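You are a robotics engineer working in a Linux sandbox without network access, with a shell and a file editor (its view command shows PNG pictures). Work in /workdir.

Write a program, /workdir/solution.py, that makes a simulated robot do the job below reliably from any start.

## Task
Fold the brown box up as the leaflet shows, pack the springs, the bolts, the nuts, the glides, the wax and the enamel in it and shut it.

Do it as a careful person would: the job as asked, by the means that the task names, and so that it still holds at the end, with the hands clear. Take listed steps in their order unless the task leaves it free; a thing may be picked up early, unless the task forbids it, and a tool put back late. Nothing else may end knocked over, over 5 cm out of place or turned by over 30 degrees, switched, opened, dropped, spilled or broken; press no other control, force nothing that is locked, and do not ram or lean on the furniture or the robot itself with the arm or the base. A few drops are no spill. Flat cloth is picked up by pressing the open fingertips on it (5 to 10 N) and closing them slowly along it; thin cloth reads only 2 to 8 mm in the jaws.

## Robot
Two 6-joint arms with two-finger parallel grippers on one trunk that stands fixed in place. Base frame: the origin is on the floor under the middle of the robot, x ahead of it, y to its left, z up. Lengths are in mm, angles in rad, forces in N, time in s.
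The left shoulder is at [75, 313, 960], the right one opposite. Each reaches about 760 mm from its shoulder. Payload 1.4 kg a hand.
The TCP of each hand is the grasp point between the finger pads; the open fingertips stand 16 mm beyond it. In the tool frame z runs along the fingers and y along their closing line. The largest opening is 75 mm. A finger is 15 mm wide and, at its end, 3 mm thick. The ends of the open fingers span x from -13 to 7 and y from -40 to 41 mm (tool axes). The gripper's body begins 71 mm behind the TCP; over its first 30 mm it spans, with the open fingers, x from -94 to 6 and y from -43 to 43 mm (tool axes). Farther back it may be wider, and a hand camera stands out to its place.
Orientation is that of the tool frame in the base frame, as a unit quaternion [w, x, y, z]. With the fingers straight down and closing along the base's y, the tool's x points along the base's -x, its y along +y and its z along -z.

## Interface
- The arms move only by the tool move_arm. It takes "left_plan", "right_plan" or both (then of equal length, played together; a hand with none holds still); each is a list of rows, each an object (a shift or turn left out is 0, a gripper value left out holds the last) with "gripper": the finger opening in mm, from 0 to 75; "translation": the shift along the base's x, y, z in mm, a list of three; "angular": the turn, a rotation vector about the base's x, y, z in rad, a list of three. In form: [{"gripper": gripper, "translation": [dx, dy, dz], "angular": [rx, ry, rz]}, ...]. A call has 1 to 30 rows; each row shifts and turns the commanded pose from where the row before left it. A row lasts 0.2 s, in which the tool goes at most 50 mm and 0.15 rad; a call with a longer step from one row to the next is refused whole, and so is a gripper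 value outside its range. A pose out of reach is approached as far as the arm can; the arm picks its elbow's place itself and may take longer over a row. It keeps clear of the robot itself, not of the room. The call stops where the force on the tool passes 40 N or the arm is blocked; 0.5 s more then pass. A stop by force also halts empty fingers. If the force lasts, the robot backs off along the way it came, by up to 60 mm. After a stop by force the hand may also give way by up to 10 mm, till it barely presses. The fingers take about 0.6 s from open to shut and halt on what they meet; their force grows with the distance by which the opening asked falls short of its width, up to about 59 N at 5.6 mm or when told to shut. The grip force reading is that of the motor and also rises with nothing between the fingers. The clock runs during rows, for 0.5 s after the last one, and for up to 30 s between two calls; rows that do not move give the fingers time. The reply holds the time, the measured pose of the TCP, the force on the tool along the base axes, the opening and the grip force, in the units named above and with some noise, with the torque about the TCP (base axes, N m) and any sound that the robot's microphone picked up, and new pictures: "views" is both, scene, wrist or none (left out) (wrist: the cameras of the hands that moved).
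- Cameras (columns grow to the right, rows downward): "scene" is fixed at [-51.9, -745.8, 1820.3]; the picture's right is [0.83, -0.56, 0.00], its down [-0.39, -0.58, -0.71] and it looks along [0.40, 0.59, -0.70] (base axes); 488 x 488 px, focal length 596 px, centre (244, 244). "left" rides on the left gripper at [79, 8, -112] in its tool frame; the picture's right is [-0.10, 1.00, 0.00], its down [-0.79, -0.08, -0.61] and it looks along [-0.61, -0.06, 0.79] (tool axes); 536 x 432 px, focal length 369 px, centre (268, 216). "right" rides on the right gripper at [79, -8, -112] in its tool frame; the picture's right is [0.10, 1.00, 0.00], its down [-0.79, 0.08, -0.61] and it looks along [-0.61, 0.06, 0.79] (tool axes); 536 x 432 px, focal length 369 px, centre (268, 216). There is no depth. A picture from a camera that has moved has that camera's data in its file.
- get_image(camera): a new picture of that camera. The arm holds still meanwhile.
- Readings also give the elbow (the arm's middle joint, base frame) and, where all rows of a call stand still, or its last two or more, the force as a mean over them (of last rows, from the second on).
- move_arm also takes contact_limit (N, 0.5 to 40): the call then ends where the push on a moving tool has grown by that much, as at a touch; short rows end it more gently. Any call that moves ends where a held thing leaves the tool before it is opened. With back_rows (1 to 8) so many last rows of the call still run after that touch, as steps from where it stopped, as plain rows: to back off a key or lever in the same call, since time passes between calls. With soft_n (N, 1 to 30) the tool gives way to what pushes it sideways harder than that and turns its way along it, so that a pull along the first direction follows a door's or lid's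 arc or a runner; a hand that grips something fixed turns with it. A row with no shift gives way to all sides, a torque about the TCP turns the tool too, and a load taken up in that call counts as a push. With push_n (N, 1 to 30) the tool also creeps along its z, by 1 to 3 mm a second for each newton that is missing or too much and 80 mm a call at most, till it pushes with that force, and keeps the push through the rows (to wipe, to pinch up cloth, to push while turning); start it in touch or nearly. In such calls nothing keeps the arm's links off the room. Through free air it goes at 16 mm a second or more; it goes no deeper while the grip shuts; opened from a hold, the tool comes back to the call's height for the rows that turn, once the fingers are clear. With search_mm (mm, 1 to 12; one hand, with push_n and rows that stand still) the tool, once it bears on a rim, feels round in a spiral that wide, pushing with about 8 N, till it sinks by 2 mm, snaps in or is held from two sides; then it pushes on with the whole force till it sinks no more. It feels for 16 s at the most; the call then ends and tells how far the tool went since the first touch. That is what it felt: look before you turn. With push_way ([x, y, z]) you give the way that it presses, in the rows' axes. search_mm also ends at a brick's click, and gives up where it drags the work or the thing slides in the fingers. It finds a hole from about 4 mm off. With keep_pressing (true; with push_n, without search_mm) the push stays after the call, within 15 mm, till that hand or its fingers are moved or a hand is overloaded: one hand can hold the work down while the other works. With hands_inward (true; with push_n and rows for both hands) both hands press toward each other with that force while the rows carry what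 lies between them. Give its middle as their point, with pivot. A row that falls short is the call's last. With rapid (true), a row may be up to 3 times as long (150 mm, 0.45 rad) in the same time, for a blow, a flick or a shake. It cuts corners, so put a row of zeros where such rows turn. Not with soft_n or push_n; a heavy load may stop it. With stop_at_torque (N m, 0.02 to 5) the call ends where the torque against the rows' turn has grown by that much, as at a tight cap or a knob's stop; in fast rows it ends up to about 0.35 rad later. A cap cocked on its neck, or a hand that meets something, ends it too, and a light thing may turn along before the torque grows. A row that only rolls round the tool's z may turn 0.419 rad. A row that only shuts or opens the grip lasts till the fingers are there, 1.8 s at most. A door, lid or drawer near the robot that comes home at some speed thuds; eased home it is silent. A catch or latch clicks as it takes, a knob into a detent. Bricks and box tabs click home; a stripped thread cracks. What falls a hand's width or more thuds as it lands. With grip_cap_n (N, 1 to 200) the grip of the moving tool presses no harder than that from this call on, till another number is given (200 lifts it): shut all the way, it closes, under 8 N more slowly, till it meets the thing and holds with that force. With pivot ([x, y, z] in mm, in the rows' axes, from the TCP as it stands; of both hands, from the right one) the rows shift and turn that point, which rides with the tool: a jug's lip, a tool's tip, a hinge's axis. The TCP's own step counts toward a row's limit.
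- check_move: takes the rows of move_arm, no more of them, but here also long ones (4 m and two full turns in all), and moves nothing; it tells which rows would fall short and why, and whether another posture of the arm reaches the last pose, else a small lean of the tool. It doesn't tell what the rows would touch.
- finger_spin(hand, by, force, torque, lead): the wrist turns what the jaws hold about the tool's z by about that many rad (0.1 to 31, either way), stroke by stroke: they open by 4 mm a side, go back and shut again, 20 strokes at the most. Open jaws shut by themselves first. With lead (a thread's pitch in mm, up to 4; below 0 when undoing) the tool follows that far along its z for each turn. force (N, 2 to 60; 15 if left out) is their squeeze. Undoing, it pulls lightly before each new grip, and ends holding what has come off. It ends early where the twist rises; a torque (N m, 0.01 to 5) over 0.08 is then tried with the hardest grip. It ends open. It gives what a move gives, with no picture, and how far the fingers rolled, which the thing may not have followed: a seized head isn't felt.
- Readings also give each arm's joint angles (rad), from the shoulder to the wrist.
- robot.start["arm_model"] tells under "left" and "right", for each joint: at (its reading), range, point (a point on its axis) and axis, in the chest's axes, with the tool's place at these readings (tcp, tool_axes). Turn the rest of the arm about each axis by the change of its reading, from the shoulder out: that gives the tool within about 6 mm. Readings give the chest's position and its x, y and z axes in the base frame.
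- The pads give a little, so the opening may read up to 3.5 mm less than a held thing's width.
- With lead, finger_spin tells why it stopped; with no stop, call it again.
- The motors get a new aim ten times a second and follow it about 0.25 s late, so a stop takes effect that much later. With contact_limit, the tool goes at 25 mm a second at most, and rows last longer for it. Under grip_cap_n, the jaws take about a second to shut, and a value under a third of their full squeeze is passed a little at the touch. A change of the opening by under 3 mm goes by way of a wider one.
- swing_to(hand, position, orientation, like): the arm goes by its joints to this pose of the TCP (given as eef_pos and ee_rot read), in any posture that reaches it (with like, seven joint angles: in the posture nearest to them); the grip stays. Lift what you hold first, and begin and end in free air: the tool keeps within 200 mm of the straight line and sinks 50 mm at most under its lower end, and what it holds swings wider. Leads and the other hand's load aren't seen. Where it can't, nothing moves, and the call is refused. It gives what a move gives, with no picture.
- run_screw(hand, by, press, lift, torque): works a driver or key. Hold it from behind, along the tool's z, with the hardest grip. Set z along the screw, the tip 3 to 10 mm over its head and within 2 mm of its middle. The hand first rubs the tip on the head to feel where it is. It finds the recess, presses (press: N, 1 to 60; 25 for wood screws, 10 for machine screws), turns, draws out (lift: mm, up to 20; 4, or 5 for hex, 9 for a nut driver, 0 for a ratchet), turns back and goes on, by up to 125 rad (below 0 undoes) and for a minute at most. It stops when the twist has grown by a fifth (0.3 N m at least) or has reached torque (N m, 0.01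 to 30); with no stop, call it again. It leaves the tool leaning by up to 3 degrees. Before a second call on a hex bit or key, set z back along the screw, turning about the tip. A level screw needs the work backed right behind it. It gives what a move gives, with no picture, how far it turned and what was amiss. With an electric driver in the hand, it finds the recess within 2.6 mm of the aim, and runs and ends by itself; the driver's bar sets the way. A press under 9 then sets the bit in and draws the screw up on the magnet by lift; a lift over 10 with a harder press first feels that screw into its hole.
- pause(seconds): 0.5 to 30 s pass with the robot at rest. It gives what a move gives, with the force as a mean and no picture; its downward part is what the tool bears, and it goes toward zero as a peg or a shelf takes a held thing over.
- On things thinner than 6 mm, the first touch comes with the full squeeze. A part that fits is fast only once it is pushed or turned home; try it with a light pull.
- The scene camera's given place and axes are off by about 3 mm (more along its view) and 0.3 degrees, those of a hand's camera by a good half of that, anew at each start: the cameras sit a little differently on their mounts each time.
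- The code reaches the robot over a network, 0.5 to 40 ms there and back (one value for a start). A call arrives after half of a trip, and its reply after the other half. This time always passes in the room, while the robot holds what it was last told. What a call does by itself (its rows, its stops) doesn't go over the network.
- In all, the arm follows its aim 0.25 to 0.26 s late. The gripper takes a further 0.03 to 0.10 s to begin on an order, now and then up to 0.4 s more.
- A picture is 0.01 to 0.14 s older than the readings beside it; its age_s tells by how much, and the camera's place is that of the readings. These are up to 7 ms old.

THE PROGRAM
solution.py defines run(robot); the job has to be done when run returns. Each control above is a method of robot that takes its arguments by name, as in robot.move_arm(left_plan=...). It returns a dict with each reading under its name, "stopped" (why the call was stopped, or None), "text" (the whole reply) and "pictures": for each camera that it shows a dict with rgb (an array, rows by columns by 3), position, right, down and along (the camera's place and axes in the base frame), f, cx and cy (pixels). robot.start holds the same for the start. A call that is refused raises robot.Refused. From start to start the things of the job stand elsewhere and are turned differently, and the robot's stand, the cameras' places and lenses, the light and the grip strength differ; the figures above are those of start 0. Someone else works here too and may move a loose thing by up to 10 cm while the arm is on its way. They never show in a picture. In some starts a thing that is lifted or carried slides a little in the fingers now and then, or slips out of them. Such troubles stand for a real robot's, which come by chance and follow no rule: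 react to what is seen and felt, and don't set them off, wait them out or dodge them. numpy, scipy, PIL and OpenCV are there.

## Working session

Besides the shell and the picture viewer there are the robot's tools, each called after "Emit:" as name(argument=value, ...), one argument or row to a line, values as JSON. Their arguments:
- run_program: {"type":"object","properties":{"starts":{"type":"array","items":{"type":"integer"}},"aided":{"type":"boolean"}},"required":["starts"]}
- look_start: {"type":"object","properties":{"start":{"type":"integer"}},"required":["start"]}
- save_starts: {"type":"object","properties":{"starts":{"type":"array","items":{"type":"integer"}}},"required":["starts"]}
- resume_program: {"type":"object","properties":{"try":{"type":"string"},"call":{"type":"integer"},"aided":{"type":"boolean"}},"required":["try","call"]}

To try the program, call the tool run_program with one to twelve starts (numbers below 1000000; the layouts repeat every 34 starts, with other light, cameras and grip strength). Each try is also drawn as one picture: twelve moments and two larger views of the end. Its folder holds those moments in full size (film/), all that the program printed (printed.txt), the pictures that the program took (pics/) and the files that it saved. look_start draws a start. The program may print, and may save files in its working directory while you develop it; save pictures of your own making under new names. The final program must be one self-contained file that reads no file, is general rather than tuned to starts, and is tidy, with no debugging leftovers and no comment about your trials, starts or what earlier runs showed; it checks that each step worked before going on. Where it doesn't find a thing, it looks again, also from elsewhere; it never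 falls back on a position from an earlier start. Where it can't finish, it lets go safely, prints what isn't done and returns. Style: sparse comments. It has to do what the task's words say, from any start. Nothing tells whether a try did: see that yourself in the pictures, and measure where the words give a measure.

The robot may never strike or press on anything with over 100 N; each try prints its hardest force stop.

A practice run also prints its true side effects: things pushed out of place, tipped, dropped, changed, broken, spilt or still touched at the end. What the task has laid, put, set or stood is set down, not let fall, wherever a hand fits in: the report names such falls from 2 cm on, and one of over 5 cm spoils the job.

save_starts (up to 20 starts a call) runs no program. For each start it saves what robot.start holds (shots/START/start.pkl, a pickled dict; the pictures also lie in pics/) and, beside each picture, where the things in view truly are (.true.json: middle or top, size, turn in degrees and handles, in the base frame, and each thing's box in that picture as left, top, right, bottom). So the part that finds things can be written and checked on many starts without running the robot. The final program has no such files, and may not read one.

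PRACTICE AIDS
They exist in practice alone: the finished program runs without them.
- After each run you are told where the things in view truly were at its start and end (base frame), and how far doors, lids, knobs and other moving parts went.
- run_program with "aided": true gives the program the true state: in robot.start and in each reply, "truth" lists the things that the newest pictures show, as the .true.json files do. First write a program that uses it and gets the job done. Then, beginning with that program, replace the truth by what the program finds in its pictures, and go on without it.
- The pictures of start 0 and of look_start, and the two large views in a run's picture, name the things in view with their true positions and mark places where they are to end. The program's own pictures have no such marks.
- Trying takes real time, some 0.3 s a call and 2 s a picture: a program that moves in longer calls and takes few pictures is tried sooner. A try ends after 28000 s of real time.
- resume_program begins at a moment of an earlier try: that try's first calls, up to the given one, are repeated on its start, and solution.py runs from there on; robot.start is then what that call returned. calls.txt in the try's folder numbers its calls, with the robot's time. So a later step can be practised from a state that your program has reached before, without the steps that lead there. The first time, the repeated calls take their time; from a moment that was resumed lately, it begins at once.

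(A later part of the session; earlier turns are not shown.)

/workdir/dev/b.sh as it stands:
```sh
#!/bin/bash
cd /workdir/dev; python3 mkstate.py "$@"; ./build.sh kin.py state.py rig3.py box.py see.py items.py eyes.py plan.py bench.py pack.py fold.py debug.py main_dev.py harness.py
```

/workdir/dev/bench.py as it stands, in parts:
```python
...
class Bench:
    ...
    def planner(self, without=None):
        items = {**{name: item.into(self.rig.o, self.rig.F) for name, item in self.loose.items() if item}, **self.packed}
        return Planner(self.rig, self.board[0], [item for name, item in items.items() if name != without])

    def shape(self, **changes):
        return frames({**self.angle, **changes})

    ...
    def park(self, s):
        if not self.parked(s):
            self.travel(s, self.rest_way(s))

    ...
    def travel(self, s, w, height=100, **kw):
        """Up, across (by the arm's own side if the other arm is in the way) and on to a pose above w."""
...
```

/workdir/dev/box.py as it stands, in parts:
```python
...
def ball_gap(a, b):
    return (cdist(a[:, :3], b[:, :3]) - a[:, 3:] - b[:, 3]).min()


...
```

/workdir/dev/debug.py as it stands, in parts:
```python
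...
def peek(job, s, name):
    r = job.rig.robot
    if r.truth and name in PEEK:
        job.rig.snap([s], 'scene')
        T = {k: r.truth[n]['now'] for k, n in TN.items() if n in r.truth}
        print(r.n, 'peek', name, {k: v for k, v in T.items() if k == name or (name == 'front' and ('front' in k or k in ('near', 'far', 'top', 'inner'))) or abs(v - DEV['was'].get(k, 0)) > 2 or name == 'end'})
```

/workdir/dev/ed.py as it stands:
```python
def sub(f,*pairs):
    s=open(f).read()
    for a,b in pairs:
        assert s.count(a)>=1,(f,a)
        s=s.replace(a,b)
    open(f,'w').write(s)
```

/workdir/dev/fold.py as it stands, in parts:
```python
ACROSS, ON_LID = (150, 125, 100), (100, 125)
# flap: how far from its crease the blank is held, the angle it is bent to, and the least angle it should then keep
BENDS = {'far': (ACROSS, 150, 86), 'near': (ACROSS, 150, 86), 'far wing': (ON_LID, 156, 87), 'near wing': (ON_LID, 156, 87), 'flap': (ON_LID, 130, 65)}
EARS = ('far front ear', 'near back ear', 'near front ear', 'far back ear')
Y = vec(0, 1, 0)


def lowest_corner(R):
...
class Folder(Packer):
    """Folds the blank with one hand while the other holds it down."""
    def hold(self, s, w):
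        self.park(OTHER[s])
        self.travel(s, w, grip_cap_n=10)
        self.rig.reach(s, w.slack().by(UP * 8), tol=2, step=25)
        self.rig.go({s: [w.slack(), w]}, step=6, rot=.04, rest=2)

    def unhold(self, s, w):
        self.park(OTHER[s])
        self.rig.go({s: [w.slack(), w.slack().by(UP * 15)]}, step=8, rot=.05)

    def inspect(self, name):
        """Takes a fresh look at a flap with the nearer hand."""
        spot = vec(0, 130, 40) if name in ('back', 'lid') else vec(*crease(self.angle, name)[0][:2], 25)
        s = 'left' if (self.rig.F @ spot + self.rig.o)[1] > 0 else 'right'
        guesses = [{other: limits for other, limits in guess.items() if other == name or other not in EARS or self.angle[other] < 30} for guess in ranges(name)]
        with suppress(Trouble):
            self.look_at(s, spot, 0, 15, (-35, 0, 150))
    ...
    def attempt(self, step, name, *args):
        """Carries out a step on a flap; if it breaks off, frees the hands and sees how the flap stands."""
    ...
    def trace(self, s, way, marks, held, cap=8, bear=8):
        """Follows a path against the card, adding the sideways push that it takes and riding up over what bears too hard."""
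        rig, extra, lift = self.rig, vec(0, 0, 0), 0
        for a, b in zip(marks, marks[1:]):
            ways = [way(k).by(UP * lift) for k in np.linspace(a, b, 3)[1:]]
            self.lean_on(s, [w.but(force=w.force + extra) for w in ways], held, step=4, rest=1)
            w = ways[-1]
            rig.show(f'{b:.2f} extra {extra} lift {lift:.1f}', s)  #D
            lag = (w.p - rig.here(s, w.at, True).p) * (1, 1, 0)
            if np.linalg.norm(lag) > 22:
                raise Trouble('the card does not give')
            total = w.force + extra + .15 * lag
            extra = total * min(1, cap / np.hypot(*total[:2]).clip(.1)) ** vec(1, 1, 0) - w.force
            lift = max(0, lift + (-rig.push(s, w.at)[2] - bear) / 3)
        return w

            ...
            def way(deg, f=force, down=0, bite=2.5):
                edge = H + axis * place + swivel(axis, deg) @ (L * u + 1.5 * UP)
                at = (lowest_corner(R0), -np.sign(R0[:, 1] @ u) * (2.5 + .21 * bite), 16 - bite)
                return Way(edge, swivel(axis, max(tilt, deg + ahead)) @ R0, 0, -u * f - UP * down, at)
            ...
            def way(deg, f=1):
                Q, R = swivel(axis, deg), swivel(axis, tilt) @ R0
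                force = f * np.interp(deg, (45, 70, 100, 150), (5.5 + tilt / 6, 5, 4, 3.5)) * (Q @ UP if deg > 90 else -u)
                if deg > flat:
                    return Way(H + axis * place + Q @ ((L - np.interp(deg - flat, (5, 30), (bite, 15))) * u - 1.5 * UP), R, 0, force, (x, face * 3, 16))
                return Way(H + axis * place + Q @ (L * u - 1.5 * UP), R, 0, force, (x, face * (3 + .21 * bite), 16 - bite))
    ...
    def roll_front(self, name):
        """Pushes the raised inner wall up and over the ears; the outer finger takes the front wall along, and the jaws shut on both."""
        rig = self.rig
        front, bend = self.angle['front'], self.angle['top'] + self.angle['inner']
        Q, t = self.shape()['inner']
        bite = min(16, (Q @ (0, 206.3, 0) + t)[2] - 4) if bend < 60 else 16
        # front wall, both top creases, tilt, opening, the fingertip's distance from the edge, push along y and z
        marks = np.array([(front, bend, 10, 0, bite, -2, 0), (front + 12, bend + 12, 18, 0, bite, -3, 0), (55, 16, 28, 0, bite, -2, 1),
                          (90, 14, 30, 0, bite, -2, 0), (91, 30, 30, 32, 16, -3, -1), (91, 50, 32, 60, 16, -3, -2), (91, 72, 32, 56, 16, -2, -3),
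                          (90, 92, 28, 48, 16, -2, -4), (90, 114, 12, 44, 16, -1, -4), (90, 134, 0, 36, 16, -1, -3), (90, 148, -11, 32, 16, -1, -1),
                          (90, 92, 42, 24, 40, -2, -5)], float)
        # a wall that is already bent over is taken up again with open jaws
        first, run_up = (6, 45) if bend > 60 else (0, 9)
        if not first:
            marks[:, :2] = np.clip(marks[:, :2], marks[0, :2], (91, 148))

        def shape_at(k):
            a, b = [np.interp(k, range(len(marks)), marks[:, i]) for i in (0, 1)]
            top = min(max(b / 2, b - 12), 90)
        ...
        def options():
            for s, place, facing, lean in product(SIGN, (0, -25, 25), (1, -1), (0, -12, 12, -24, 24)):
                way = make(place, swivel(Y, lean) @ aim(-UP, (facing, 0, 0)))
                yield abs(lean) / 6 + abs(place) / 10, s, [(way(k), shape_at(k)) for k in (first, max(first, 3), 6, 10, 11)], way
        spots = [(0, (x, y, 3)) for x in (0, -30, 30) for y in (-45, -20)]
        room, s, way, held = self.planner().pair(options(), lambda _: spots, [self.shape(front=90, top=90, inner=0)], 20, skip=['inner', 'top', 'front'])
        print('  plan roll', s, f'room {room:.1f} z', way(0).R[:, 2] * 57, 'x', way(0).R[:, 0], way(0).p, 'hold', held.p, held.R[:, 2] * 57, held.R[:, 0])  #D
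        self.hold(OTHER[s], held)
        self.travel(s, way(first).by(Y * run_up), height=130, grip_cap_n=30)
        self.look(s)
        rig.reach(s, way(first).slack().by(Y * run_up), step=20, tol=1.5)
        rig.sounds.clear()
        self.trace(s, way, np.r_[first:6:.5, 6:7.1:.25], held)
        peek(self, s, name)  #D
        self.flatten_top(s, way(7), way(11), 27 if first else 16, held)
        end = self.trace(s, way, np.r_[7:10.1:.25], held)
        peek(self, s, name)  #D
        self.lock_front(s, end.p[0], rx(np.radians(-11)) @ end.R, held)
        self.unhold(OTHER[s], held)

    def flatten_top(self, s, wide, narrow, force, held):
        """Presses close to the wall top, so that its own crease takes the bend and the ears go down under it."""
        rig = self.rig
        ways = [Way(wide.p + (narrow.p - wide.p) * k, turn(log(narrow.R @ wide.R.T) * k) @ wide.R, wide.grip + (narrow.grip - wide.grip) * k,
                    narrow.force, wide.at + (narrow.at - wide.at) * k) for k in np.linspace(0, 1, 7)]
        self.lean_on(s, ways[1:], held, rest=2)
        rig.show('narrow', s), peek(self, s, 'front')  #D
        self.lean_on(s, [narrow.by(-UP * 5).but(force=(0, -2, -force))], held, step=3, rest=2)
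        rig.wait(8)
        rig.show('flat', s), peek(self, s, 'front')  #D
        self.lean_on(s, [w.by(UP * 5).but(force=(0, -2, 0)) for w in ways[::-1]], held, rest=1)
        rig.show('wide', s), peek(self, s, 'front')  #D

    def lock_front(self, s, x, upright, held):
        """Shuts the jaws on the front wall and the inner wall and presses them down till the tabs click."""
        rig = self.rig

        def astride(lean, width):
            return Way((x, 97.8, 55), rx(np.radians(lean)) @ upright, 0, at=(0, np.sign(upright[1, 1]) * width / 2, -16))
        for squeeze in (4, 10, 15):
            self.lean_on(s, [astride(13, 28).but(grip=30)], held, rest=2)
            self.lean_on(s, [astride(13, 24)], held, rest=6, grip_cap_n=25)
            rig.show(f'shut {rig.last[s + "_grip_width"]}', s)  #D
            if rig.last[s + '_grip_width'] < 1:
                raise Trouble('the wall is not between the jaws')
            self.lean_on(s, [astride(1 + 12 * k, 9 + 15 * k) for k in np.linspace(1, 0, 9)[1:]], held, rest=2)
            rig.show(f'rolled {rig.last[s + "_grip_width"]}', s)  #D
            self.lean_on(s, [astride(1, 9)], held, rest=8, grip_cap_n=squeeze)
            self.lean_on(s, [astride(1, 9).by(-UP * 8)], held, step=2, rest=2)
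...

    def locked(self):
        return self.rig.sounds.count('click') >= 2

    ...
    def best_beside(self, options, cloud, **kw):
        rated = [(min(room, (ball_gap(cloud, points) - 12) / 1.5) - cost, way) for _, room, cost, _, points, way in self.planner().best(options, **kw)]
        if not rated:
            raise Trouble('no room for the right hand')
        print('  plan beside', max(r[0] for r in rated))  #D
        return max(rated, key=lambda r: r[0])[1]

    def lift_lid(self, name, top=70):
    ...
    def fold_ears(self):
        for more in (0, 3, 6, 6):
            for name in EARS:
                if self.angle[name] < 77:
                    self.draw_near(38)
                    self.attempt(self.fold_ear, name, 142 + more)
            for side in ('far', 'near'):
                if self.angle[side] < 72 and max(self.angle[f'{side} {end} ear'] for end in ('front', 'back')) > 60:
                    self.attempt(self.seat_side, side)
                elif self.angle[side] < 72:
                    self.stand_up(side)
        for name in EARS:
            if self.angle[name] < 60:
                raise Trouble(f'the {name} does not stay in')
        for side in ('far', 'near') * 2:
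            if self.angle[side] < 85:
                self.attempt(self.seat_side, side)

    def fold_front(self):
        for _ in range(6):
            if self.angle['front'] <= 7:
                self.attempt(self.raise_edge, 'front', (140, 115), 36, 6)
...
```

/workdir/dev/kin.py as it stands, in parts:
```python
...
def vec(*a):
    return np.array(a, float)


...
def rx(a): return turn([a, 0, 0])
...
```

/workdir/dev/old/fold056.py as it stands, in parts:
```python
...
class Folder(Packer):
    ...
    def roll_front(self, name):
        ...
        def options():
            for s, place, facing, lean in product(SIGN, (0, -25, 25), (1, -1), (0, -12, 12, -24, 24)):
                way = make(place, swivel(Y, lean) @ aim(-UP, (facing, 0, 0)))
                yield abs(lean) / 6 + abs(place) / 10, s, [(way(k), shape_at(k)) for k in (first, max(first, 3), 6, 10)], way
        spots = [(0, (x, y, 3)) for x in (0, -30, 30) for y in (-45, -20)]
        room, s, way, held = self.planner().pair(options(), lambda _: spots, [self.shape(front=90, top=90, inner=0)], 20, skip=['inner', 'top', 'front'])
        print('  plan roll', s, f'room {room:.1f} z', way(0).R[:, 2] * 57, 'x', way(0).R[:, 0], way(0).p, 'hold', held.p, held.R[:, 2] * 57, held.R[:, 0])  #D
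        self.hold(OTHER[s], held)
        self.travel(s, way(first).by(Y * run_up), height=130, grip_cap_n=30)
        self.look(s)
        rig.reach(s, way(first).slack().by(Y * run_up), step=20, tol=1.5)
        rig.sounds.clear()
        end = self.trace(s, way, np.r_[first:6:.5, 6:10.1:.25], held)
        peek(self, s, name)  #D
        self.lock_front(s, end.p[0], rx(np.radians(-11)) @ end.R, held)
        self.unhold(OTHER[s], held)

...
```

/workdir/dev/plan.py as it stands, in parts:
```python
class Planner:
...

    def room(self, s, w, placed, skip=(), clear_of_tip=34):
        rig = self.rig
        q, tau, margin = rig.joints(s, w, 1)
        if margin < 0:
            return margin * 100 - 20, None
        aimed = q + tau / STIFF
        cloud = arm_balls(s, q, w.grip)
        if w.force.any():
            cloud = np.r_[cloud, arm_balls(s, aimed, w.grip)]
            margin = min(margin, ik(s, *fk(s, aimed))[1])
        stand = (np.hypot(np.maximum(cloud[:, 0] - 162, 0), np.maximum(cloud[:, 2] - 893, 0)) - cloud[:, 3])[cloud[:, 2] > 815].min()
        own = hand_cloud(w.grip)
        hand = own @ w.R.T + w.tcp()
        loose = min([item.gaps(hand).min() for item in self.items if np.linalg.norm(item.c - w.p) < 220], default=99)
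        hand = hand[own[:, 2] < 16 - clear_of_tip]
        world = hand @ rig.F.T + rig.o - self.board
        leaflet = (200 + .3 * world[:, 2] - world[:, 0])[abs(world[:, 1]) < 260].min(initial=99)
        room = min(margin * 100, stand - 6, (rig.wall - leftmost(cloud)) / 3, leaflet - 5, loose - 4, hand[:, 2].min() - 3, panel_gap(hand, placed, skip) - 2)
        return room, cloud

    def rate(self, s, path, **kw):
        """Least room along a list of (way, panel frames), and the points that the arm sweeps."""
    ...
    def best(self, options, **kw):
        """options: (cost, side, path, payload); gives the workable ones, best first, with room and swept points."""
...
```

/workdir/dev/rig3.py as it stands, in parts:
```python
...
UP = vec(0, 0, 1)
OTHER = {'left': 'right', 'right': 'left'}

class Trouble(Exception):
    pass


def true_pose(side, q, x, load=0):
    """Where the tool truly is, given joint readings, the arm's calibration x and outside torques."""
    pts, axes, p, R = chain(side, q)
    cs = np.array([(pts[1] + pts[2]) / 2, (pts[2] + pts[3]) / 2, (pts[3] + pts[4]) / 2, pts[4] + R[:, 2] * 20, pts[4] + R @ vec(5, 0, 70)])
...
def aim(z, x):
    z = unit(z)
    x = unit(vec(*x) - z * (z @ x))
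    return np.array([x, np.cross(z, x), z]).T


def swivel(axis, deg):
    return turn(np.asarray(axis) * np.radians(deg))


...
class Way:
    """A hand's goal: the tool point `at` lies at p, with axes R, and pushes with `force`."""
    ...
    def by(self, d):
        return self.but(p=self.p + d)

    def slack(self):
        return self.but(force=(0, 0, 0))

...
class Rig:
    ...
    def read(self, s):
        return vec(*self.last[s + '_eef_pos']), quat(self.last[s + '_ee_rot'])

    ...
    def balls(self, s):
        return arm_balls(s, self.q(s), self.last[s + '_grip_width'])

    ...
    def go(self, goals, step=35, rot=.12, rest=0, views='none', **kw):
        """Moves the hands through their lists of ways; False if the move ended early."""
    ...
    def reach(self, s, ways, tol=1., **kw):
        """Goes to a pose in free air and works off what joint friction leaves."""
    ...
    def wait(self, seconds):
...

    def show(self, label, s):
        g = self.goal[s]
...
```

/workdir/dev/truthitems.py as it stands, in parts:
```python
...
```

```bash
cd /workdir/dev; cat > /tmp/e1.py <<'EOF'
from ed import sub
sub('fold.py',
("BENDS = {'far': (ACROSS, 150, 86), 'near': (ACROSS, 150, 86),", "BENDS = {'far': (ACROSS, 152, 88), 'near': (ACROSS, 152, 88),"),
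("""        self.park(OTHER[s])
        self.travel(s, w, grip_cap_n=10)
        self.rig.reach(s, w.slack().by(UP * 8), tol=2, step=25)
        self.rig.go({s: [w.slack(), w]}, step=6, rot=.04, rest=2)

    def unhold(self, s, w):
        self.park(OTHER[s])
        self.rig.go({s: [w.slack(), w.slack().by(UP * 15)]}, step=8, rot=.05)
""", """        self.park(OTHER[s])
        self.travel(s, w, grip_cap_n=10)
        self.bear_on(s, w)

    def unhold(self, s, w):
        self.park(OTHER[s])
        self.ease_off(s, w)

    def bear_on(self, s, w):
        self.rig.reach(s, w.slack().by(UP * 8), tol=2, step=25)
        self.rig.go({s: [w.slack(), w]}, step=6, rot=.04, rest=2)

    def ease_off(self, s, w):
        self.rig.go({s: [w.slack(), w.slack().by(UP * 15)]}, step=8, rot=.05)
"""),
("            if np.linalg.norm(lag) > 22:\n", "            if np.linalg.norm(lag) > 22 or lift > 16:\n"),
("""        front, bend = self.angle['front'], self.angle['top'] + self.angle['inner']
        Q, t = self.shape()['inner']
        bite = min(16, (Q @ (0, 206.3, 0) + t)[2] - 4) if bend < 60 else 16
""", """        front, bend = self.angle['front'], self.angle['top'] + self.angle['inner']
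        if front + bend < 40:
            front, bend = min(front, 10), np.clip(bend, 0, 2)
        Q, t = self.shape(front=front, top=bend, inner=0)['inner']
        bite = min(16, (Q @ (0, 206.3, 0) + t)[2] - 4) if bend < 60 else 16
"""),
("""(91, 30, 30, 32, 16, -3, -1), (91, 50, 32, 60, 16, -3, -2), (91, 72, 32, 56, 16, -2, -3),
                          (90, 92, 28, 48, 16, -2, -4), (90, 114, 12, 44, 16, -1, -4), (90, 134, 0, 36, 16, -1, -3), (90, 148, -11, 32, 16, -1, -1),
                          (90, 92, 42, 24, 40, -2, -5)], float)""",
 """(90, 30, 30, 32, 16, -3, -1), (89, 50, 32, 60, 16, -3, -2), (88, 72, 32, 56, 16, -2, -3),
                          (88, 92, 28, 48, 16, -2, -4), (90, 114, 12, 44, 16, -1, -4), (90, 134, 0, 36, 16, -1, -3), (90, 148, -11, 32, 16, -1, -1)], float)"""),
("for k in (first, max(first, 3), 6, 10, 11)], way", "for k in (first, max(first, 3), 6, 10)], way"),
("""        self.trace(s, way, np.r_[first:6:.5, 6:7.1:.25], held)
        peek(self, s, name)  #D
        self.flatten_top(s, way(7), way(11), 27 if first else 16, held)
        end = self.trace(s, way, np.r_[7:10.1:.25], held)
""", """        end = self.trace(s, way, np.r_[first:6:.5, 6:10.1:.25], held)
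"""),
("""        for squeeze in (4, 10, 15):
""", """        for squeeze, force in ((4, 24), (10, 30)):
"""),
("""            peek(self, s, 'front')  #D
            if self.locked():
                break
""", """            peek(self, s, 'front')  #D
            if not self.locked():
                with suppress(NoRoom):
                    self.press_top(s, force, held)
            if self.locked():
                break
"""),
("""    def locked(self):
""", """    def press_top(self, s, force, held):
        \"\"\"The holding hand comes to press the wall top down beside the jaws of hand s, and goes back.\"\"\"
        rig, other, placed = self.rig, OTHER[s], self.shape(front=90, top=60, inner=120)

        def options():
            for place, yaw, tilt, lean in product(range(-70, 71, 20), (0, -25, 25), (30, 38), (0, -12, 12, -24, 24)):
                R = swivel(Y, lean) @ swivel(UP, yaw) @ rx(np.radians(tilt)) @ aim(-UP, Y)
                w = Way((place, 92, 58), R, 0, (0, 0, -force), (-11, 0, 11))
                yield abs(lean) / 8 + abs(yaw) / 12 + abs(place) / 30, other, [(w, placed)], w
        w = self.best_beside(options(), rig.balls(s), skip=['front', 'top', 'inner'])
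        print('  plan press', w.p, w.R[:, 2] * 57, w.R[:, 0])  #D
        inside = w.slack().by(UP * 18 - Y * 55)
        self.ease_off(other, held)
        self.travel(other, inside, height=75)
        self.bear_on(other, w)
        rig.wait(3)
        rig.show('pressed', other), peek(self, s, 'front')  #D
        self.ease_off(other, w)
        rig.go({other: inside}, step=15)
        self.travel(other, held, height=75)
        self.bear_on(other, held)

    def locked(self):
"""),
("""        rated = [(min(room, (ball_gap(cloud, points) - 12) / 1.5) - cost, way) for _, room, cost, _, points, way in self.planner().best(options, **kw)]
        if not rated:
            raise Trouble('no room for the right hand')
        print('  plan beside', max(r[0] for r in rated))  #D
        return max(rated, key=lambda r: r[0])[1]
""", """        \"\"\"The best of the options for one hand, given the points that the other arm takes up.\"\"\"
        found = self.planner().best(options, beside=cloud, **kw)
        if not found:
            raise NoRoom('no room for the second hand')
        print('  plan beside', found[0][:3])  #D
        return found[0][-1]
"""),
("""        for side in ('far', 'near') * 2:
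            if self.angle[side] < 85:
                self.attempt(self.seat_side, side)

    def fold_front(self):
        for _ in range(6):
""", """
    def seat_sides(self):
        for least, side in product((87, 85), ('far', 'near')):
            if self.angle[side] < least:
                self.attempt(self.seat_side, side)

    def fold_front(self):
        for _ in range(FRONT_TRIES):
            self.seat_sides()
"""),
("Y = vec(0, 1, 0)\n", "Y = vec(0, 1, 0)\nFRONT_TRIES = 3\n"),
)
s=open('fold.py').read()
a=s.index('    def flatten_top'); b=s.index('    def lock_front')
open('fold.py','w').write(s[:a]+s[b:])
sub('plan.py',
("    def room(self, s, w, placed, skip=(), clear_of_tip=34):", "    def room(self, s, w, placed, skip=(), clear_of_tip=34, beside=None):"),
("        return room, cloud\n\n    def rate", "        return room if beside is None else min(room, (ball_gap(cloud, beside) - 12) / 1.5), cloud\n\n    def rate"),
)
sub('rig3.py', ("class Trouble(Exception):\n    pass\n", "class Trouble(Exception):\n    pass\n\n\nclass NoRoom(Trouble):\n    pass\n"))
EOF
cp /tmp/e1.py e1.py; python3 e1.py; rm e1.py; ./b.sh; cat d6.py; cat mock.py | head -80
```

```text
exec(open('mock.py').read());exec(open('truthitems.py').read())
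import io,contextlib,traceback
from collections import defaultdict
class Seen: support=defaultdict(lambda:5);share=.8;points=500
def one(k):
    S,T,O,F=shot(k);r=Mock(S);job=Folder(r);job.board=job.rig.o,job.rig.F=O,F;job.rig.wall=O[1]+525
    job.loose={n:true_item(T[n],O,F) for n in ITEMS if n in T}
    shapes=[]
    def look(self,s,*guesses,loaded=False):
        loose=guesses[0] if guesses else {}
        for n in loose:
            if n in EARS and self.angle[n]==0 and len(loose)>1: self.angle[n]=-8
        if 'near' in loose and self.angle['near']>80 and self.angle['far front ear']<50: self.angle['near']=84
        elif 'near' in loose and self.angle['near']>80: self.angle['near']=88
        shapes.append((r.n,self.shape()))
        return Seen
    def carry(self,name,room,done):
        print('!! carry',name,room[0]); self.loose[name]=Item(name,np.mean(room,0)*(1,1,0)+(0,0,12),np.eye(3)).out_of(self.rig.o,self.rig.F)
    def fill():
        job.draw_near(20)
        for n,(x,y,deg) in SLOTS.items():
            it=Item(n,vec(x,y,0),swivel(UP,deg));job.packed[n]=Item(n,vec(x,y,3+it.half[2]),it.R)
        job.loose.clear()
    Folder.carry=carry
    Folder.look=look;Folder.look_at=lambda *a:None;Folder.seek_box=lambda s:None;Folder.locate=lambda s,n:None;Folder.inspect=lambda s,n:print('!! inspect',n);Folder.contents_show=lambda s:False;Folder.locked=lambda s:s.angle['front']>7
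    rep=r.reply
    def reply():
        o=rep()
        for s in SIGN:
            o[s+'_grip_width']=max(o[s+'_grip_width'],1.2)
            q=job.rig.aim[s];p,R=fk(s,q)
            if s in job.rig.goal: o.update({s+'_eef_pos':p.tolist(),s+'_ee_rot':np.roll(Rot.from_matrix(R).as_quat(),1).tolist(),s+'_joint angles':np.insert(q,2,0).tolist()})
        return o
    r.reply=reply
    t=time.time()
    with contextlib.redirect_stdout(io.StringIO()) as f:
        for s in SIGN: job.park(s)
        for label,step,*args in [('sides', job.fold_sides), ('ears', job.fold_ears), ('front', job.fold_front),('x',fill),('wings', job.fold_lid_flaps), ('lid', job.close),('w',job.withdraw)]:
            print('==',label,r.n)
            try: step(*args)
            except Trouble as e: print('!!',e)
            except Exception: print('!!',traceback.format_exc()[-400:].replace('\n',' | '))
    worst={}
    for n,s,p,R,g in r.trail:
        q=ik(s,p,R)[0];p,R=true_pose(s,q,np.zeros(18));hand=(hand_cloud(g)@R.T+p-O);b=arm_balls(s,q,g)
        for key,v in dict(wall=O[1]+525-leftmost(b),leaf=(200+.3*hand[:,2]-hand[:,0])[abs(hand[:,1])<260].min(initial=99),stand=(np.hypot(np.maximum(b[:,0]-162,0),np.maximum(b[:,2]-893,0))-b[:,3])[b[:,2]>815].min()).items():
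            worst[key]=min(worst.get(key,(99,)),(round(v),n))
    L=f.getvalue().splitlines();open(f'/tmp/d6_{k}.txt','w').write(f.getvalue())
    rooms=[f"{l.split(' room ')[0][7:].replace('left','L').replace('right','R')} {l.split(' room ')[1].split()[0]}" for l in L if l.startswith('  plan') and ' room ' in l and float(l.split(' room ')[1].split()[0])<6]
    return f'{k} calls {r.n} t {r.t:.0f} cpu {time.time()-t:.0f} {worst} {rooms}\n'+''.join(l[:300]+'\n' for l in L if any(a in l for a in ('!!','REACH','MOCK',': ','plan slide','plan lift')) and 'peek' not in l)[:1200]
from multiprocessing import Pool
print(''.join(Pool(2).map(one,list(map(int,sys.argv[1:])),1)))
import sys,time,pickle
exec(open('/workdir/solution.py').read())
np.set_printoptions(precision=1,suppress=True,linewidth=200)
class Mock:
    class Refused(Exception): pass
    def __init__(self,start):
        self.start={k:v for k,v in start.items()};self.n=0;self.t=0;self.truth={}
        self.pose={s:(vec(*start[s+'_eef_pos']),quat(start[s+'_ee_rot'])) for s in SIGN};self.grip={s:start[s+'_grip_width'] for s in SIGN}
        self.trail=[]
    def reply(self):
        self.n+=1;o={'stopped':None,'time':self.t,'pictures':{},'text':''}
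        for s in SIGN:
            p,R=self.pose[s];q,m=ik(s,p,R)
            if m<0: print('   MOCK out of reach',s,p,round(m,2))
            o.update({s+'_eef_pos':p.tolist(),s+'_ee_rot':np.roll(Rot.from_matrix(R).as_quat(),1).tolist(),s+'_joint angles':np.insert(q,2,0).tolist(),s+'_grip_width':self.grip[s],s+'_contact_force':[0,0,0],s+'_finger_force':0})
        return o
    def move_arm(self,left_plan=None,right_plan=None,**kw):
        for s,plan in (('left',left_plan),('right',right_plan)):
            for r in plan or []:
                p,R=self.pose[s];d=vec(*r.get('translation',(0,0,0)));a=vec(*r.get('angular',(0,0,0)))
                assert np.linalg.norm(d)<=50 and np.linalg.norm(a)<=.15 and len(plan)<=30 and 0<=r.get('gripper',0)<=75,(r,len(plan))
                self.pose[s]=p+d,turn(a)@R;self.grip[s]=r.get('gripper',self.grip[s])
                q,m=ik(s,*self.pose[s])
                if m<0: print('   MOCK row out of reach',s,self.pose[s][0],round(m,2))
                self.trail.append((self.n,s,*self.pose[s],self.grip[s]))
        if left_plan and right_plan: assert len(left_plan)==len(right_plan)
        self.t+=.2*len(left_plan or right_plan)+.5
        return self.reply()
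    def pause(self,seconds): self.t+=seconds;return self.reply()
    def swing_to(self,hand,position,orientation,like=None): self.pose[hand]=vec(*position),quat(orientation);return self.reply()
    def mark(self,*a,**k): pass
```

```bash
cd /workdir/dev; cat pack.py
```

```text
# where each item goes if the hand can get there: x, y and turn in the box
SLOTS = {'springs': (52, 20, 90), 'bolts': (-52, 47, 0), 'nuts': (3, 50, 90), 'glides': (-52, -3, 0), 'wax': (12, -55, 0), 'enamel': (-50, -58, 0)}
ROOM = vec(-82, -78, 3), vec(82, 72, 46)
# where each hand can put an item down that is in the blank's way
LAY_BY = {'left': (vec(-60, 245, 0), vec(150, 330, 28)), 'right': (vec(-85, -320, 3), vec(85, -185, 31))}
FINGER_RIM = SKIN.reshape(-1, 5, 2, 3)[::2, ::4].reshape(-1, 3)
PAD = vec(-2, 0, 11)


def fingers(grip):
    rim = FINGER_RIM + (0, grip / 2, 0)
    return np.r_[rim, rim * (1, -1, 1)]


def fits_in(item):
    """Whether an item in the box's frame leaves room for the lid, its wings and its flap."""
    skin = item.skin()
    return (skin.min(0) > ROOM[0] - (9, 11, 20)).all() and (skin.max(0) < ROOM[1] + (9, 8, 5)).all()


class Tray:
    """The open box or a lay-by and what lies there as a map of heights, and the places in it for a held item."""

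    def __init__(self, rig, item, others, room=ROOM, margin=3):
        self.rig, self.on_edge, self.others, self.room, self.known = rig, item.tilt() > 60, others, room, {}
        self.slot = SLOTS[item.name][:2] if room is ROOM else np.mean(room, 0)[:2]
        x, y = np.mgrid[-500:500, -500:500]
        self.height = np.where(((abs(x) > 94) | (y > 83) | (y < -86) & (abs(x) > 36)) & (room is ROOM), 59, room[0][2]).astype(np.float32)
        self.booked = np.zeros_like(self.height)
        for other, (x, y, deg) in SLOTS.items():
            if other in others:
                self.paint(self.height, others[other], others[other].skin()[:, 2].max(), margin)
                self.paint(self.booked, others[other], .7, margin + 4)
            elif other != item.name:
                self.paint(self.booked, Item(other, vec(x, y, 0), swivel(UP, deg)), 1, 4)

    def paint(self, plane, item, value, margin):
        hull = cv2.convexHull(np.rint(item.skin()[:, 1::-1] + 500).astype(np.int32))
        mask = cv2.dilate(cv2.fillConvexPoly(np.zeros(plane.shape, np.uint8), hull, 1), cv2.getStructuringElement(cv2.MORPH_ELLIPSE, (2 * margin + 1,) * 2))
        np.maximum(plane, mask * np.float32(value), out=plane)

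    def under(self, plane, spots, points):
        i, j = [np.rint(a[:, :2]).astype(int) @ (1000, 1) for a in (spots + 500, points.clip(-160, 160))]
        return plane.ravel()[i[:, None] + j]

    def place(self, s, held, width):
        """The cost and the hand's way of the best place for an item held as given in tool axes, or None."""
        key = s, width, *np.rint(np.r_[held.c / 3, abs(held.R[:, 2]) * 12, held.R[0, 2] * held.R[2, 2] * 12, abs(held.R[1, 0]) * (not is_round(held.name))])
            self.known[key] = self.search(s, held, width)

    def search(self, s, held, width):
        best = (45, None)
        for pitch in sorted(range(-42, 43, 7), key=lambda deg: held.out_of(0, DOWN @ ry(np.radians(deg))).tilt()):
            R = DOWN @ ry(np.radians(pitch))
            item = held.out_of(0, R)
            tilt, fall = item.tilt(), item.c[2] - item.toppled().c[2]
            price = abs(pitch) / 25 + (tilt / 5 + fall / 4 if tilt < 48 and fall < 14 else 22 if tilt > 80 and self.on_edge else 99)
            for yaw in range(0, 360, 15) if price < best[0] else ():
                best = min(best, self.at_turn(s, held, width, swivel(UP, yaw) @ R, price), key=lambda b: b[0])
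        return best if best[1] else None

    def at_turn(self, s, held, width, R, price):
        rig, item = self.rig, held.out_of(0, R)
        foot = vec(*item.c[:2], item.skin()[:, 2].min())
        flat = item.toppled().skin() - foot
        body, hand = np.r_[item.skin()[::2] - foot, flat], np.r_[fingers(width + 12), PALM] @ R.T - foot
        low, high = (self.room[0] - body.min(0))[:2], (self.room[1] - body.max(0))[:2]
        corners = grid(*[np.linspace(a, b, 3) for a, b in zip(low, high)], (3,))
        margin = vec(*[min(ik(s, rig.F @ (p - foot + UP * h) + rig.o, rig.F @ R)[1] + h / 2e3 for h in (0, 110)) for p in corners]).reshape(3, 3)
        if margin.max() < .1 or (low > high).any():
            return 99, None
        spots = grid(*[np.linspace(a, b, 25) for a, b in zip(low, high)], (0,))
        blend = np.maximum(0, 1 - abs(np.linspace(0, 2, 25)[:, None] - np.arange(3)))
        margin = (blend @ margin @ blend.T).ravel()
        below = self.under(self.height, spots, body)
        spots[:, 2] = below.max(1)
        borne = (below > spots[:, 2:] - 2).mean(1)
        lift = np.maximum((self.under(self.height, spots, hand) - hand[:, 2]).max(1) - spots[:, 2], 0)
        cost = price + np.linalg.norm(spots[:, :2] - self.slot, axis=1) / 20 + lift + np.maximum(.25 - margin, 0) * 30
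        cost += np.where(spots[:, 2] > 4, 20 * (1.35 - borne), 10 * self.under(self.booked, spots, body).mean(1))
        cost += 99 * ((margin < .1) | (lift > 6) | (borne < .75) | (spots[:, 2] + flat[:, 2].max() > self.room[1][2]))
        k = cost.argmin()
        return cost[k], Way(spots[k] + UP * lift[k] - foot, R, at=(0, 0, 0))


def in_hand(item, w, axis):
    """An item in tool axes, once the jaws have centred it and squared its given axis with them."""
    held = item.into(w.tcp(), w.R)
    a = w.R.T @ axis
    square = turn(np.cross(a, (0, 1, 0)) * np.sign(a[1]))
    return Item(item.name, held.c * (1, 0, 1), square @ held.R)


def grasps(item, height_under):
    """Ways of putting the open fingers round an item: cost, way, the item's axis between them and its width."""
    k = abs(item.R[2]).argmax()
    if is_round(item.name):
        axes = [(item.R @ level(deg), item.half[0]) for deg in range(0, 360, 20)] + [(item.R[:, 2] * m, item.half[2]) for m in (1, -1)]
    else:
        axes = [(item.R[:, j] * m, item.half[j]) for j in range(3) for m in (1, -1)]
    for axis, half in axes:
        if half > 31 or abs(axis[2]) > .65:
            continue
        lean = np.degrees(np.arcsin(abs(axis[2])))
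        for follow in (1, .5) if lean > 8 else (0,):
            y = unit(axis * (1, 1, follow))
            upright = aim(y * y[2] - UP, np.cross(UP, y))
            for pitch in (0, -14, 14, -26, 26, -34, 34, -41, 41):
                for spare in (13, 8):
                    w = Way(item.c, upright @ ry(np.radians(pitch)), min(75, 2 * (half + spare)), at=PAD)
                    P = np.r_[fingers(w.grip), fingers(2 * half)] @ w.R.T + w.tcp()
                    lift = max(0, (height_under(P) + 3 - P[:, 2]).max() / -upright[2, 2])
                    if lift < (item.half[2] - 1 if k == 2 else 6):
                        cost = lift * .8 + abs(pitch) / 12 + lean * (1.2 - follow) / 4 + (13 - w.grip / 2 + half) * .7
                        yield cost, w.by(-upright[:, 2] * lift), axis, 2 * half


def backed(w, mm):
    return w.by(-w.R[:, 2] * mm)


class Packer(Bench):
    carrier = None

    def height_under(self, P):
        return np.where(within(PARTS['near wing'][3], P) | within(PARTS['lid'][3], P), 3, ground(P @ self.rig.F.T + self.rig.o, self.board) - self.rig.o[2])

    def raised(self, w, mm):
        """The way moved up, square to its closing line. From under the stand's edge a hand comes out along its fingers."""
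        if (self.rig.F @ w.p + self.rig.o)[0] < 215 and w.R[0, 2] < 0:
            return backed(w, -mm / w.R[2, 2])
        return w.by(unit(UP - w.R[:, 1] * w.R[2, 1]) * mm)

    def standing(self):
        return {name: frame for name, frame in self.shape().items() if name.split()[0] in ('near', 'far', 'front', 'top', 'inner') and 'wing' not in name}

    def choose(self, name, tray, keep=None):
        """The best grasp from which the item can also be put in the box: hand, way, axis and width. keep is a grasp to stay near."""
        rig, item = self.rig, self.loose[name].into(self.rig.o, self.rig.F)
        planner, walls, best = self.planner(name), self.standing(), (60, None)
        options = [(cost + (np.linalg.norm(log(w.R @ keep[1].R.T)) * 8 + 9 * (s != keep[0]) if keep else 0), s, w, axis, width)
                   for cost, w, axis, width in grasps(item, self.height_under) for s in SIGN if ik(s, rig.F @ w.tcp() + rig.o, rig.F @ w.R)[1] > 0]
        for cost, s, w, axis, width in sorted(options, key=lambda o: o[0]):
            if cost + 1 > best[0] or best[1] and len(tray.known) > 6:
                break
            room = planner.rate(s, [(w, walls), (backed(w, 40).but(grip=75), walls), (backed(w, 90).but(grip=75), walls)], clear_of_tip=64)[0]
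            room = min(room, panel_gap(fingers(w.grip) @ w.R.T + w.tcp(), walls) - 3)
            cost += max(0, 12 - room) * .7
            if room > 0 and cost + 1 < best[0]:
                place = tray.place(s, in_hand(item, w, axis), width)
                if place and cost + place[0] < best[0]:
                    best = cost + place[0], (s, w, axis, width)
                    note = f'cost {cost:.1f}+{place[0]:.1f} room {room:.0f}'  #D
        if best[1]: print('  choose', name, best[1][0], note, 'z', best[1][1].R[:, 2] * 57, 'x', best[1][1].R[:, 0], best[1][1].grip, best[1][3])  #D
        return best[1]

    def screens(self):
        """The upper halves of the walls, which may hide items."""
        walls = [np.c_[PARTS[name][3], np.zeros(len(PARTS[name][3]))] @ Q.T + t for name, (Q, t) in self.standing().items()]
        return [np.maximum(P, (-1e3, -1e3, 27)) @ self.rig.F.T + self.rig.o for P in walls if P[:, 2].max() > 27]

    def spot(self, name, view):
        """Notes where a view shows an item, if it does."""
        item = find_item(name, [view], self.board, self.rig.o, self.loose[name])
        report_item(self, name, item, 'spot')  #D
        self.loose[name] = item or self.loose[name]
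        return item

    def glance(self, name, s):
        self.rig.snap([s], 'wrist')
        return self.spot(name, Shot(self.rig, s).view(self.rig.cal[s], screens=self.screens()))

    def peer(self, name, place, roll=0, tilt=0):
        """Looks for an item at a place with the nearer hand."""
        rig = self.rig
        s = 'left' if (rig.F @ place + rig.o)[1] > 0 else 'right'
        shot = self.look_at(s, place, roll, tilt, (-35, 0, 128))
        return shot and self.spot(name, shot.view(rig.cal[s], screens=self.screens()))

    def locate(self, name):
        """Looks for an item where it was, then over the whole bench."""
        rig, known = self.rig, self.loose[name]
        if known and any(self.peer(name, known.into(rig.o, rig.F).c, roll, tilt) for roll, tilt in ((30, 0), (-40, 10))):
            return
        for s in SIGN:
            self.park(s)
        rig.snap(SIGN, 'scene')
        if self.spot(name, self.scene_view(self.screens())):
            self.peer(name, self.loose[name].into(rig.o, rig.F).c)
            return
        places = grid((-170, 0, 170), (440, 260, 80, -100, -280, -460, -620), (0,))
        start = known.into(rig.o, rig.F).c if known else vec(0, 0, 0)
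        if not any(self.peer(name, place) for place in sorted(places, key=lambda p: np.linalg.norm(p - start))):
            raise Trouble(f'the {name} cannot be found')

    def lower(self, s, w, height):
        """Comes down on w in short steps; gives the height at which something bore the hand, or 0."""
        rig = self.rig
        free = rig.push(s)[2]
        for h in np.arange(0, height - 2, 6)[::-1]:
            ok = rig.go({s: self.raised(w, h)}, step=6, rest=2)
            above = rig.here(s, w.at, True).p[2] - w.p[2]
            rig.show(f'lower {h} free {free:.1f}', s)  #D
            if not ok or free - rig.push(s)[2] > 7 and above > h + 1:
                return max(above, 0)
        return 0

    def nudge(self, name):
        """Drags an item that cannot be gripped where it lies toward the middle of an arm's reach."""
        rig, item = self.rig, self.loose[name].into(self.rig.o, self.rig.F)
        if (abs(item.c[:2]) < 95).all():
            raise Trouble(f'the {name} cannot be gripped in the box')
        s = 'left' if self.loose[name].c[1] > 0 else 'right'
        planner, walls, bearing = self.planner(name), self.standing(), self.bearing(s, item.c)
        hand = fingers(0)

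        def options():
            for course in range(0, 360, 30):
                d = level(bearing + course)
                swept = (item.skin()[::3] + np.arange(0, 101, 20)[:, None, None] * d).reshape(-1, 3)
                x, y, _ = rig.F @ (item.c + d * 90) + rig.o - (60, 300 * SIGN[s], 0)
                cost = abs(np.hypot(x, y) - 380) / 10 + max(0, 220 - x) / 5 + max(0, y + 300 * SIGN[s] + 170 - rig.wall) / 3
                cost += 20 * ((self.height_under(swept) - swept[:, 2]).max() > 8 and item.tilt() < 5)
                cost += 20 * (min([other.gaps(swept).min() for other in planner.items], default=9) < 4) + 35 * (panel_gap(swept[len(swept) // 6:], walls) < 6)
                for tilt in (0, 20, -20, 30, -30, 38, 44):
                    for roll in (0, -50, 50, -95, 95):
                        R = swivel(np.cross(level(bearing), UP), tilt) @ aim(-UP, level(bearing + 180 + roll))

                        def way(mm, R=R, d=d):
                            P = (hand - TIP) @ R.T + (*(item.c + d * mm)[:2], 0)
                            return Way((*(item.c + d * mm)[:2], (np.maximum(self.height_under(P), self.height_under(P + d * 10)) + 3 - P[:, 2]).max()), R, 0)
                        first = next(mm for mm in range(-20, -140, -5) if item.gaps(hand @ R.T + way(mm).tcp()).min() > 7 or mm < -130)
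                        if first > -90:
                            yield cost + abs(tilt) / 6, s, [(way(mm).by(UP * h), walls) for mm in (first, first + 100) for h in (0, 100)], (way, first)
        found = planner.best(options())
        if not found or found[0][1] < 0:
            raise Trouble(f'the {name} cannot be reached')
        way, first = found[0][-1]
        print('  nudge', name, found[0][:3], way(first).p, way(first + 100).p, way(0).R[:, 2] * 57, way(0).R[:, 0])  #D
        self.park(OTHER[s])
        self.travel(s, way(first), grip_cap_n=10)
        rig.reach(s, way(first).by(UP * 30), tol=2, step=20)
        if self.lower(s, way(first), 30) < 5:
            for mm in range(first + 25, first + 101, 25):
                rig.go({s: [way(k) for k in (mm - 17, mm - 8, mm)]}, step=5, rest=1)
                rig.show('drag', s)  #D
                if np.linalg.norm(rig.here(s).p - way(mm).p) > 16:
                    break
        now = rig.here(s)
        rig.go({s: [now.by(unit(way(first).p - way(0).p) * 8), now.by(unit(way(first).p - way(0).p) * 8 + UP * 40)]}, step=10)
        self.loose[name] = Item(name, item.c + (now.p - way(first).p) * (.8, .8, 0), item.R).out_of(rig.o, rig.F)

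    def pick(self, name, tray):
        """Grips an item and lifts it; gives the hand, the item in its axes and the width, or None."""
        rig, choice = self.rig, self.choose(name, tray)
        if not choice:
            return self.nudge(name)
        for back in (90, 40):
            for _ in range(3):
                s, w, axis, width = choice
                look = backed(w, back).but(grip=75)
                if np.linalg.norm(log(rig.here(s).R @ w.R.T)) > .3 or np.linalg.norm(rig.here(s, w.at).p - look.p) > 70:
                    self.park(OTHER[s])
                    self.travel(s, backed(w, 90).but(grip=75), grip_cap_n=25)
                rig.go({s: look}, step=20, rest=3)
                if not self.glance(name, s) and back == 90 and not self.peer(name, w.p):
                    return
                choice = self.choose(name, tray, choice)
                if not choice:
                    return
                if choice[0] == s and np.linalg.norm(choice[1].p - w.p) < 12 and np.linalg.norm(log(choice[1].R @ w.R.T)) < .3:
                    break
        s, w, axis, width = choice
        rig.reach(s, self.raised(w, 24), tol=1.5, step=15, grip_cap_n=25)
        above = self.lower(s, w, 24)
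        if above < 5:
            shut = self.raised(w, above + (above > 0)).but(grip=0)
            held = in_hand(self.loose[name].into(rig.o, rig.F), rig.here(s), axis)
            rig.go({s: shut}, rest=7)
            print('  grip', name, rig.last[s + '_grip_width'], width)  #D
            if -6 < rig.last[s + '_grip_width'] - width < 5:
                self.carrier = s
                if rig.go({s: [self.raised(shut, 30), backed(self.raised(shut, 30), 45)]}, step=10) and rig.last[s + '_grip_width'] > width - 6:
                    return s, held, width
                return self.set_down()
        self.let_go(s, w.grip)

    def let_go(self, s, grip):
        rig = self.rig
        now = rig.here(s, loaded=True)
        rig.go({s: now}, step=4)
        rig.go({s: now.but(grip=min(grip, 75))}, rest=4)
        clear = self.raised(now, 30)
        clear = clear.by(UP * max(0, 70 - clear.p[2]))
        rig.go({s: [self.raised(now, 10), self.raised(now, 30), clear, backed(clear, 15).but(grip=75)]}, step=12, rest=3)
        self.carrier = None

    def set_down(self):
        """Lowers what a hand still carries onto whatever is under it."""
        rig, s = self.rig, self.carrier
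        now = rig.here(s)
        if rig.last[s + '_grip_width'] > 8:
            self.lower(s, self.raised(now, -now.p[2] - 8), now.p[2] + 8)
        self.let_go(s, rig.last[s + '_grip_width'] + 12)

    def withdraw(self):
        """Lets go of everything and takes both hands to rest."""
        rig = self.rig
        if self.carrier:
            self.set_down()
        busy = [s for s in SIGN if not self.parked(s)]
        for s in busy:
            width = rig.last[s + '_grip_width']
            now = rig.here(s, loaded=True).but(grip=min(75, width + 20) if width > 1.5 else None)
            rig.go({s: now}, step=6, rest=3)
            if now.p[2] < 90:
                with suppress(Trouble):
                    rig.go({s: self.above(s, backed(now, 35), 0)}, step=10)
        for s in sorted(busy, key=lambda s: -SIGN[s] * rig.here(s).p[1]) * 3:
            with suppress(Trouble):
                self.edge_away(s)
                self.park(s)

    def edge_away(self, s):
        """Moves a hand up and outward in short steps till it is well clear of the other arm."""
        rig = self.rig
        for _ in range(5):
            other, now = rig.balls(OTHER[s]), rig.here(s)
            if ball_gap(rig.balls(s), other) > 25:
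                break
            steps = [now.by(d) for d in grid((-15, 0, 15), (0, 20 * SIGN[s]), (5, 20)) if rig.joints(s, now.by(d), 1)[2] > 0]
            rig.go({s: max(steps, key=lambda w: ball_gap(arm_balls(s, rig.joints(s, w, 1)[0]), other), default=now)}, step=10, rest=1)

    def put(self, name, s, held, width, tray):
        """Sets the held item down in the box. Where it lands on another's edge, it tries again with more room."""
        rig, placed = self.rig, tray.place(s, held, width)
        for margin in (7, 11, None):
            if not placed:
                break
            w = placed[1]
            hang = max(((TIP - held.skin()) @ R[2]).max() for R in (rig.here(s).R, w.R))
            if not self.travel(s, w, height=75 + hang, rest=2):
                break
            self.look(s)
            if not rig.reach(s, self.raised(w, 26), tol=1.5, step=15) or rig.last[s + '_grip_width'] < width - 6:
                break
            placed = self.lower(s, w, 26) > 9 and margin and Tray(rig, self.loose[name], tray.others, tray.room, margin).place(s, held, width)
            if not placed:
                self.carrier = None
        now = rig.here(s, loaded=True)
        self.loose[name] = held.out_of(now.tcp(), now.R).toppled().out_of(rig.o, rig.F)
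        report_item(self, name, self.loose[name], 'put')  #D
        if self.carrier:
            self.set_down()
        else:
            self.let_go(s, width + 12)

    def carry(self, name, room, done):
        """Takes an item to the box or a lay-by, as often as it takes till it is seen to lie as it should."""
        rig, seen = self.rig, False
        for _ in range(8):
            if not seen:
                self.locate(name)
            item = self.loose[name].into(rig.o, rig.F)
            others = self.packed if room is ROOM else {other.name: other for other in self.planner(name).items}
            tray = Tray(rig, item, others, room)
            if done(item, tray):
                return item
            got, seen = self.pick(name, tray), False
            if got:
                self.put(name, *got, tray)
                felt = self.loose[name]
                seen = self.glance(name, got[0]) or self.peer(name, felt.into(rig.o, rig.F).c, 30)
                if seen and np.linalg.norm(seen.c - felt.c) < 15 and felt.tilt() < 60:
                    self.loose[name] = Item(name, felt.c + (seen.c - felt.c) * (.4, .4, 0), felt.R, seen.sightings)
        raise Trouble(f'the {name} cannot be put in place')

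    def pack(self, name):
        def done(item, tray):
            wedged = (abs(item.c[:2]) < 92).all() and item.skin()[:, 2].max() < 58
            return fits_in(item) or wedged and not self.choose(name, tray)
        self.packed[name] = self.carry(name, ROOM, done)
        del self.loose[name]

    def pack_all(self):
        for name in list(ITEMS) * 2:
            print('==', name, self.rig.robot.n)  #D
            try:
                if name in self.loose:
                    self.pack(name)
            except Trouble as why:
                print(f'{name}: {why}')
                self.withdraw()
                self.seek_box()
        if self.loose:
            raise Trouble('not packed: ' + ', '.join(self.loose))
```

```bash
cd /workdir; grep -h "plan beside" runs/05*/out.txt | sort | uniq | head -20; grep -h "plan beside" /tmp/d6_*.txt | head -40
```

```text
  plan beside 12.333333333333334
  plan beside 13.0
  plan beside 14.087620435552273
  plan beside 14.949531958953234
  plan beside 15.0
  plan beside 9.0
  plan beside 15.0
  plan beside 15.0
  plan beside 15.0
  plan beside 15.0
  plan beside 15.0
  plan beside 15.0
  plan beside 15.0
  plan beside 15.0
  plan beside 12.333333333333334
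  plan beside 13.0
  plan beside 12.333333333333334
  plan beside 13.0
  plan beside 15.0
  plan beside 15.0
  plan beside 15.0
  plan beside 15.0
  plan beside 15.0
  plan beside 12.333333333333334
  plan beside 13.0
  plan beside 15.0
  plan beside 15.0
  plan beside 15.0
  plan beside 15.0
  plan beside 15.0
```

```bash
cd /workdir/dev; export OMP_NUM_THREADS=1 OPENBLAS_NUM_THREADS=1; python3 - <<'EOF'
s=open('d6.py').read()
s=s.replace("Folder.locked=lambda s:s.angle['front']>7","Folder.locked=lambda s:getattr(s,'pressed',False)")
s=s.replace("    rep=r.reply\n","""    if not hasattr(Folder,'pt0'): Folder.pt0=Folder.press_top
    def pt(self,*a):
        try: Folder.pt0(self,*a)
        except Trouble as e: print('!! press_top',e)
        self.pressed=True
    Folder.press_top=pt
    rep=r.reply
""")
s=s.replace("'plan slide','plan lift'","'plan slide','plan beside','plan press'")
open('d6.py','w').write(s)
EOF
time python3 d6.py 4 7 0 9
```

```text
4 calls 576 t 1510 cpu 189 {'wall': (47, 177), 'leaf': (18, 97), 'stand': (26, 311)} []
!! press_top no room for the second hand
  plan beside (15.0, 15, 0.0)
7 calls 579 t 1536 cpu 204 {'wall': (39, 0), 'leaf': (8, 98), 'stand': (-3, 13)} ['near L 3.5']
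!! press_top no room for the second hand
  plan beside (15.0, 15, 0.0)
0 calls 594 t 1581 cpu 124 {'wall': (81, 0), 'leaf': (83, 47), 'stand': (52, 75)} []
  plan slide [-57.   0.   0.]
!! press_top no room for the second hand
  plan beside (15.0, 15, 0.0)
9 calls 595 t 1579 cpu 134 {'wall': (38, 0), 'leaf': (87, 354), 'stand': (58, 443)} []
  plan slide [-60.   0.   0.]
!! carry bolts [-60. 245.   0.]
!! carry enamel [ -85. -320.    3.]
!! press_top no room for the second hand
  plan beside (15.0, 15, 0.0)

real	5m39.765s
user	10m43.374s
sys	0m0.424s
```

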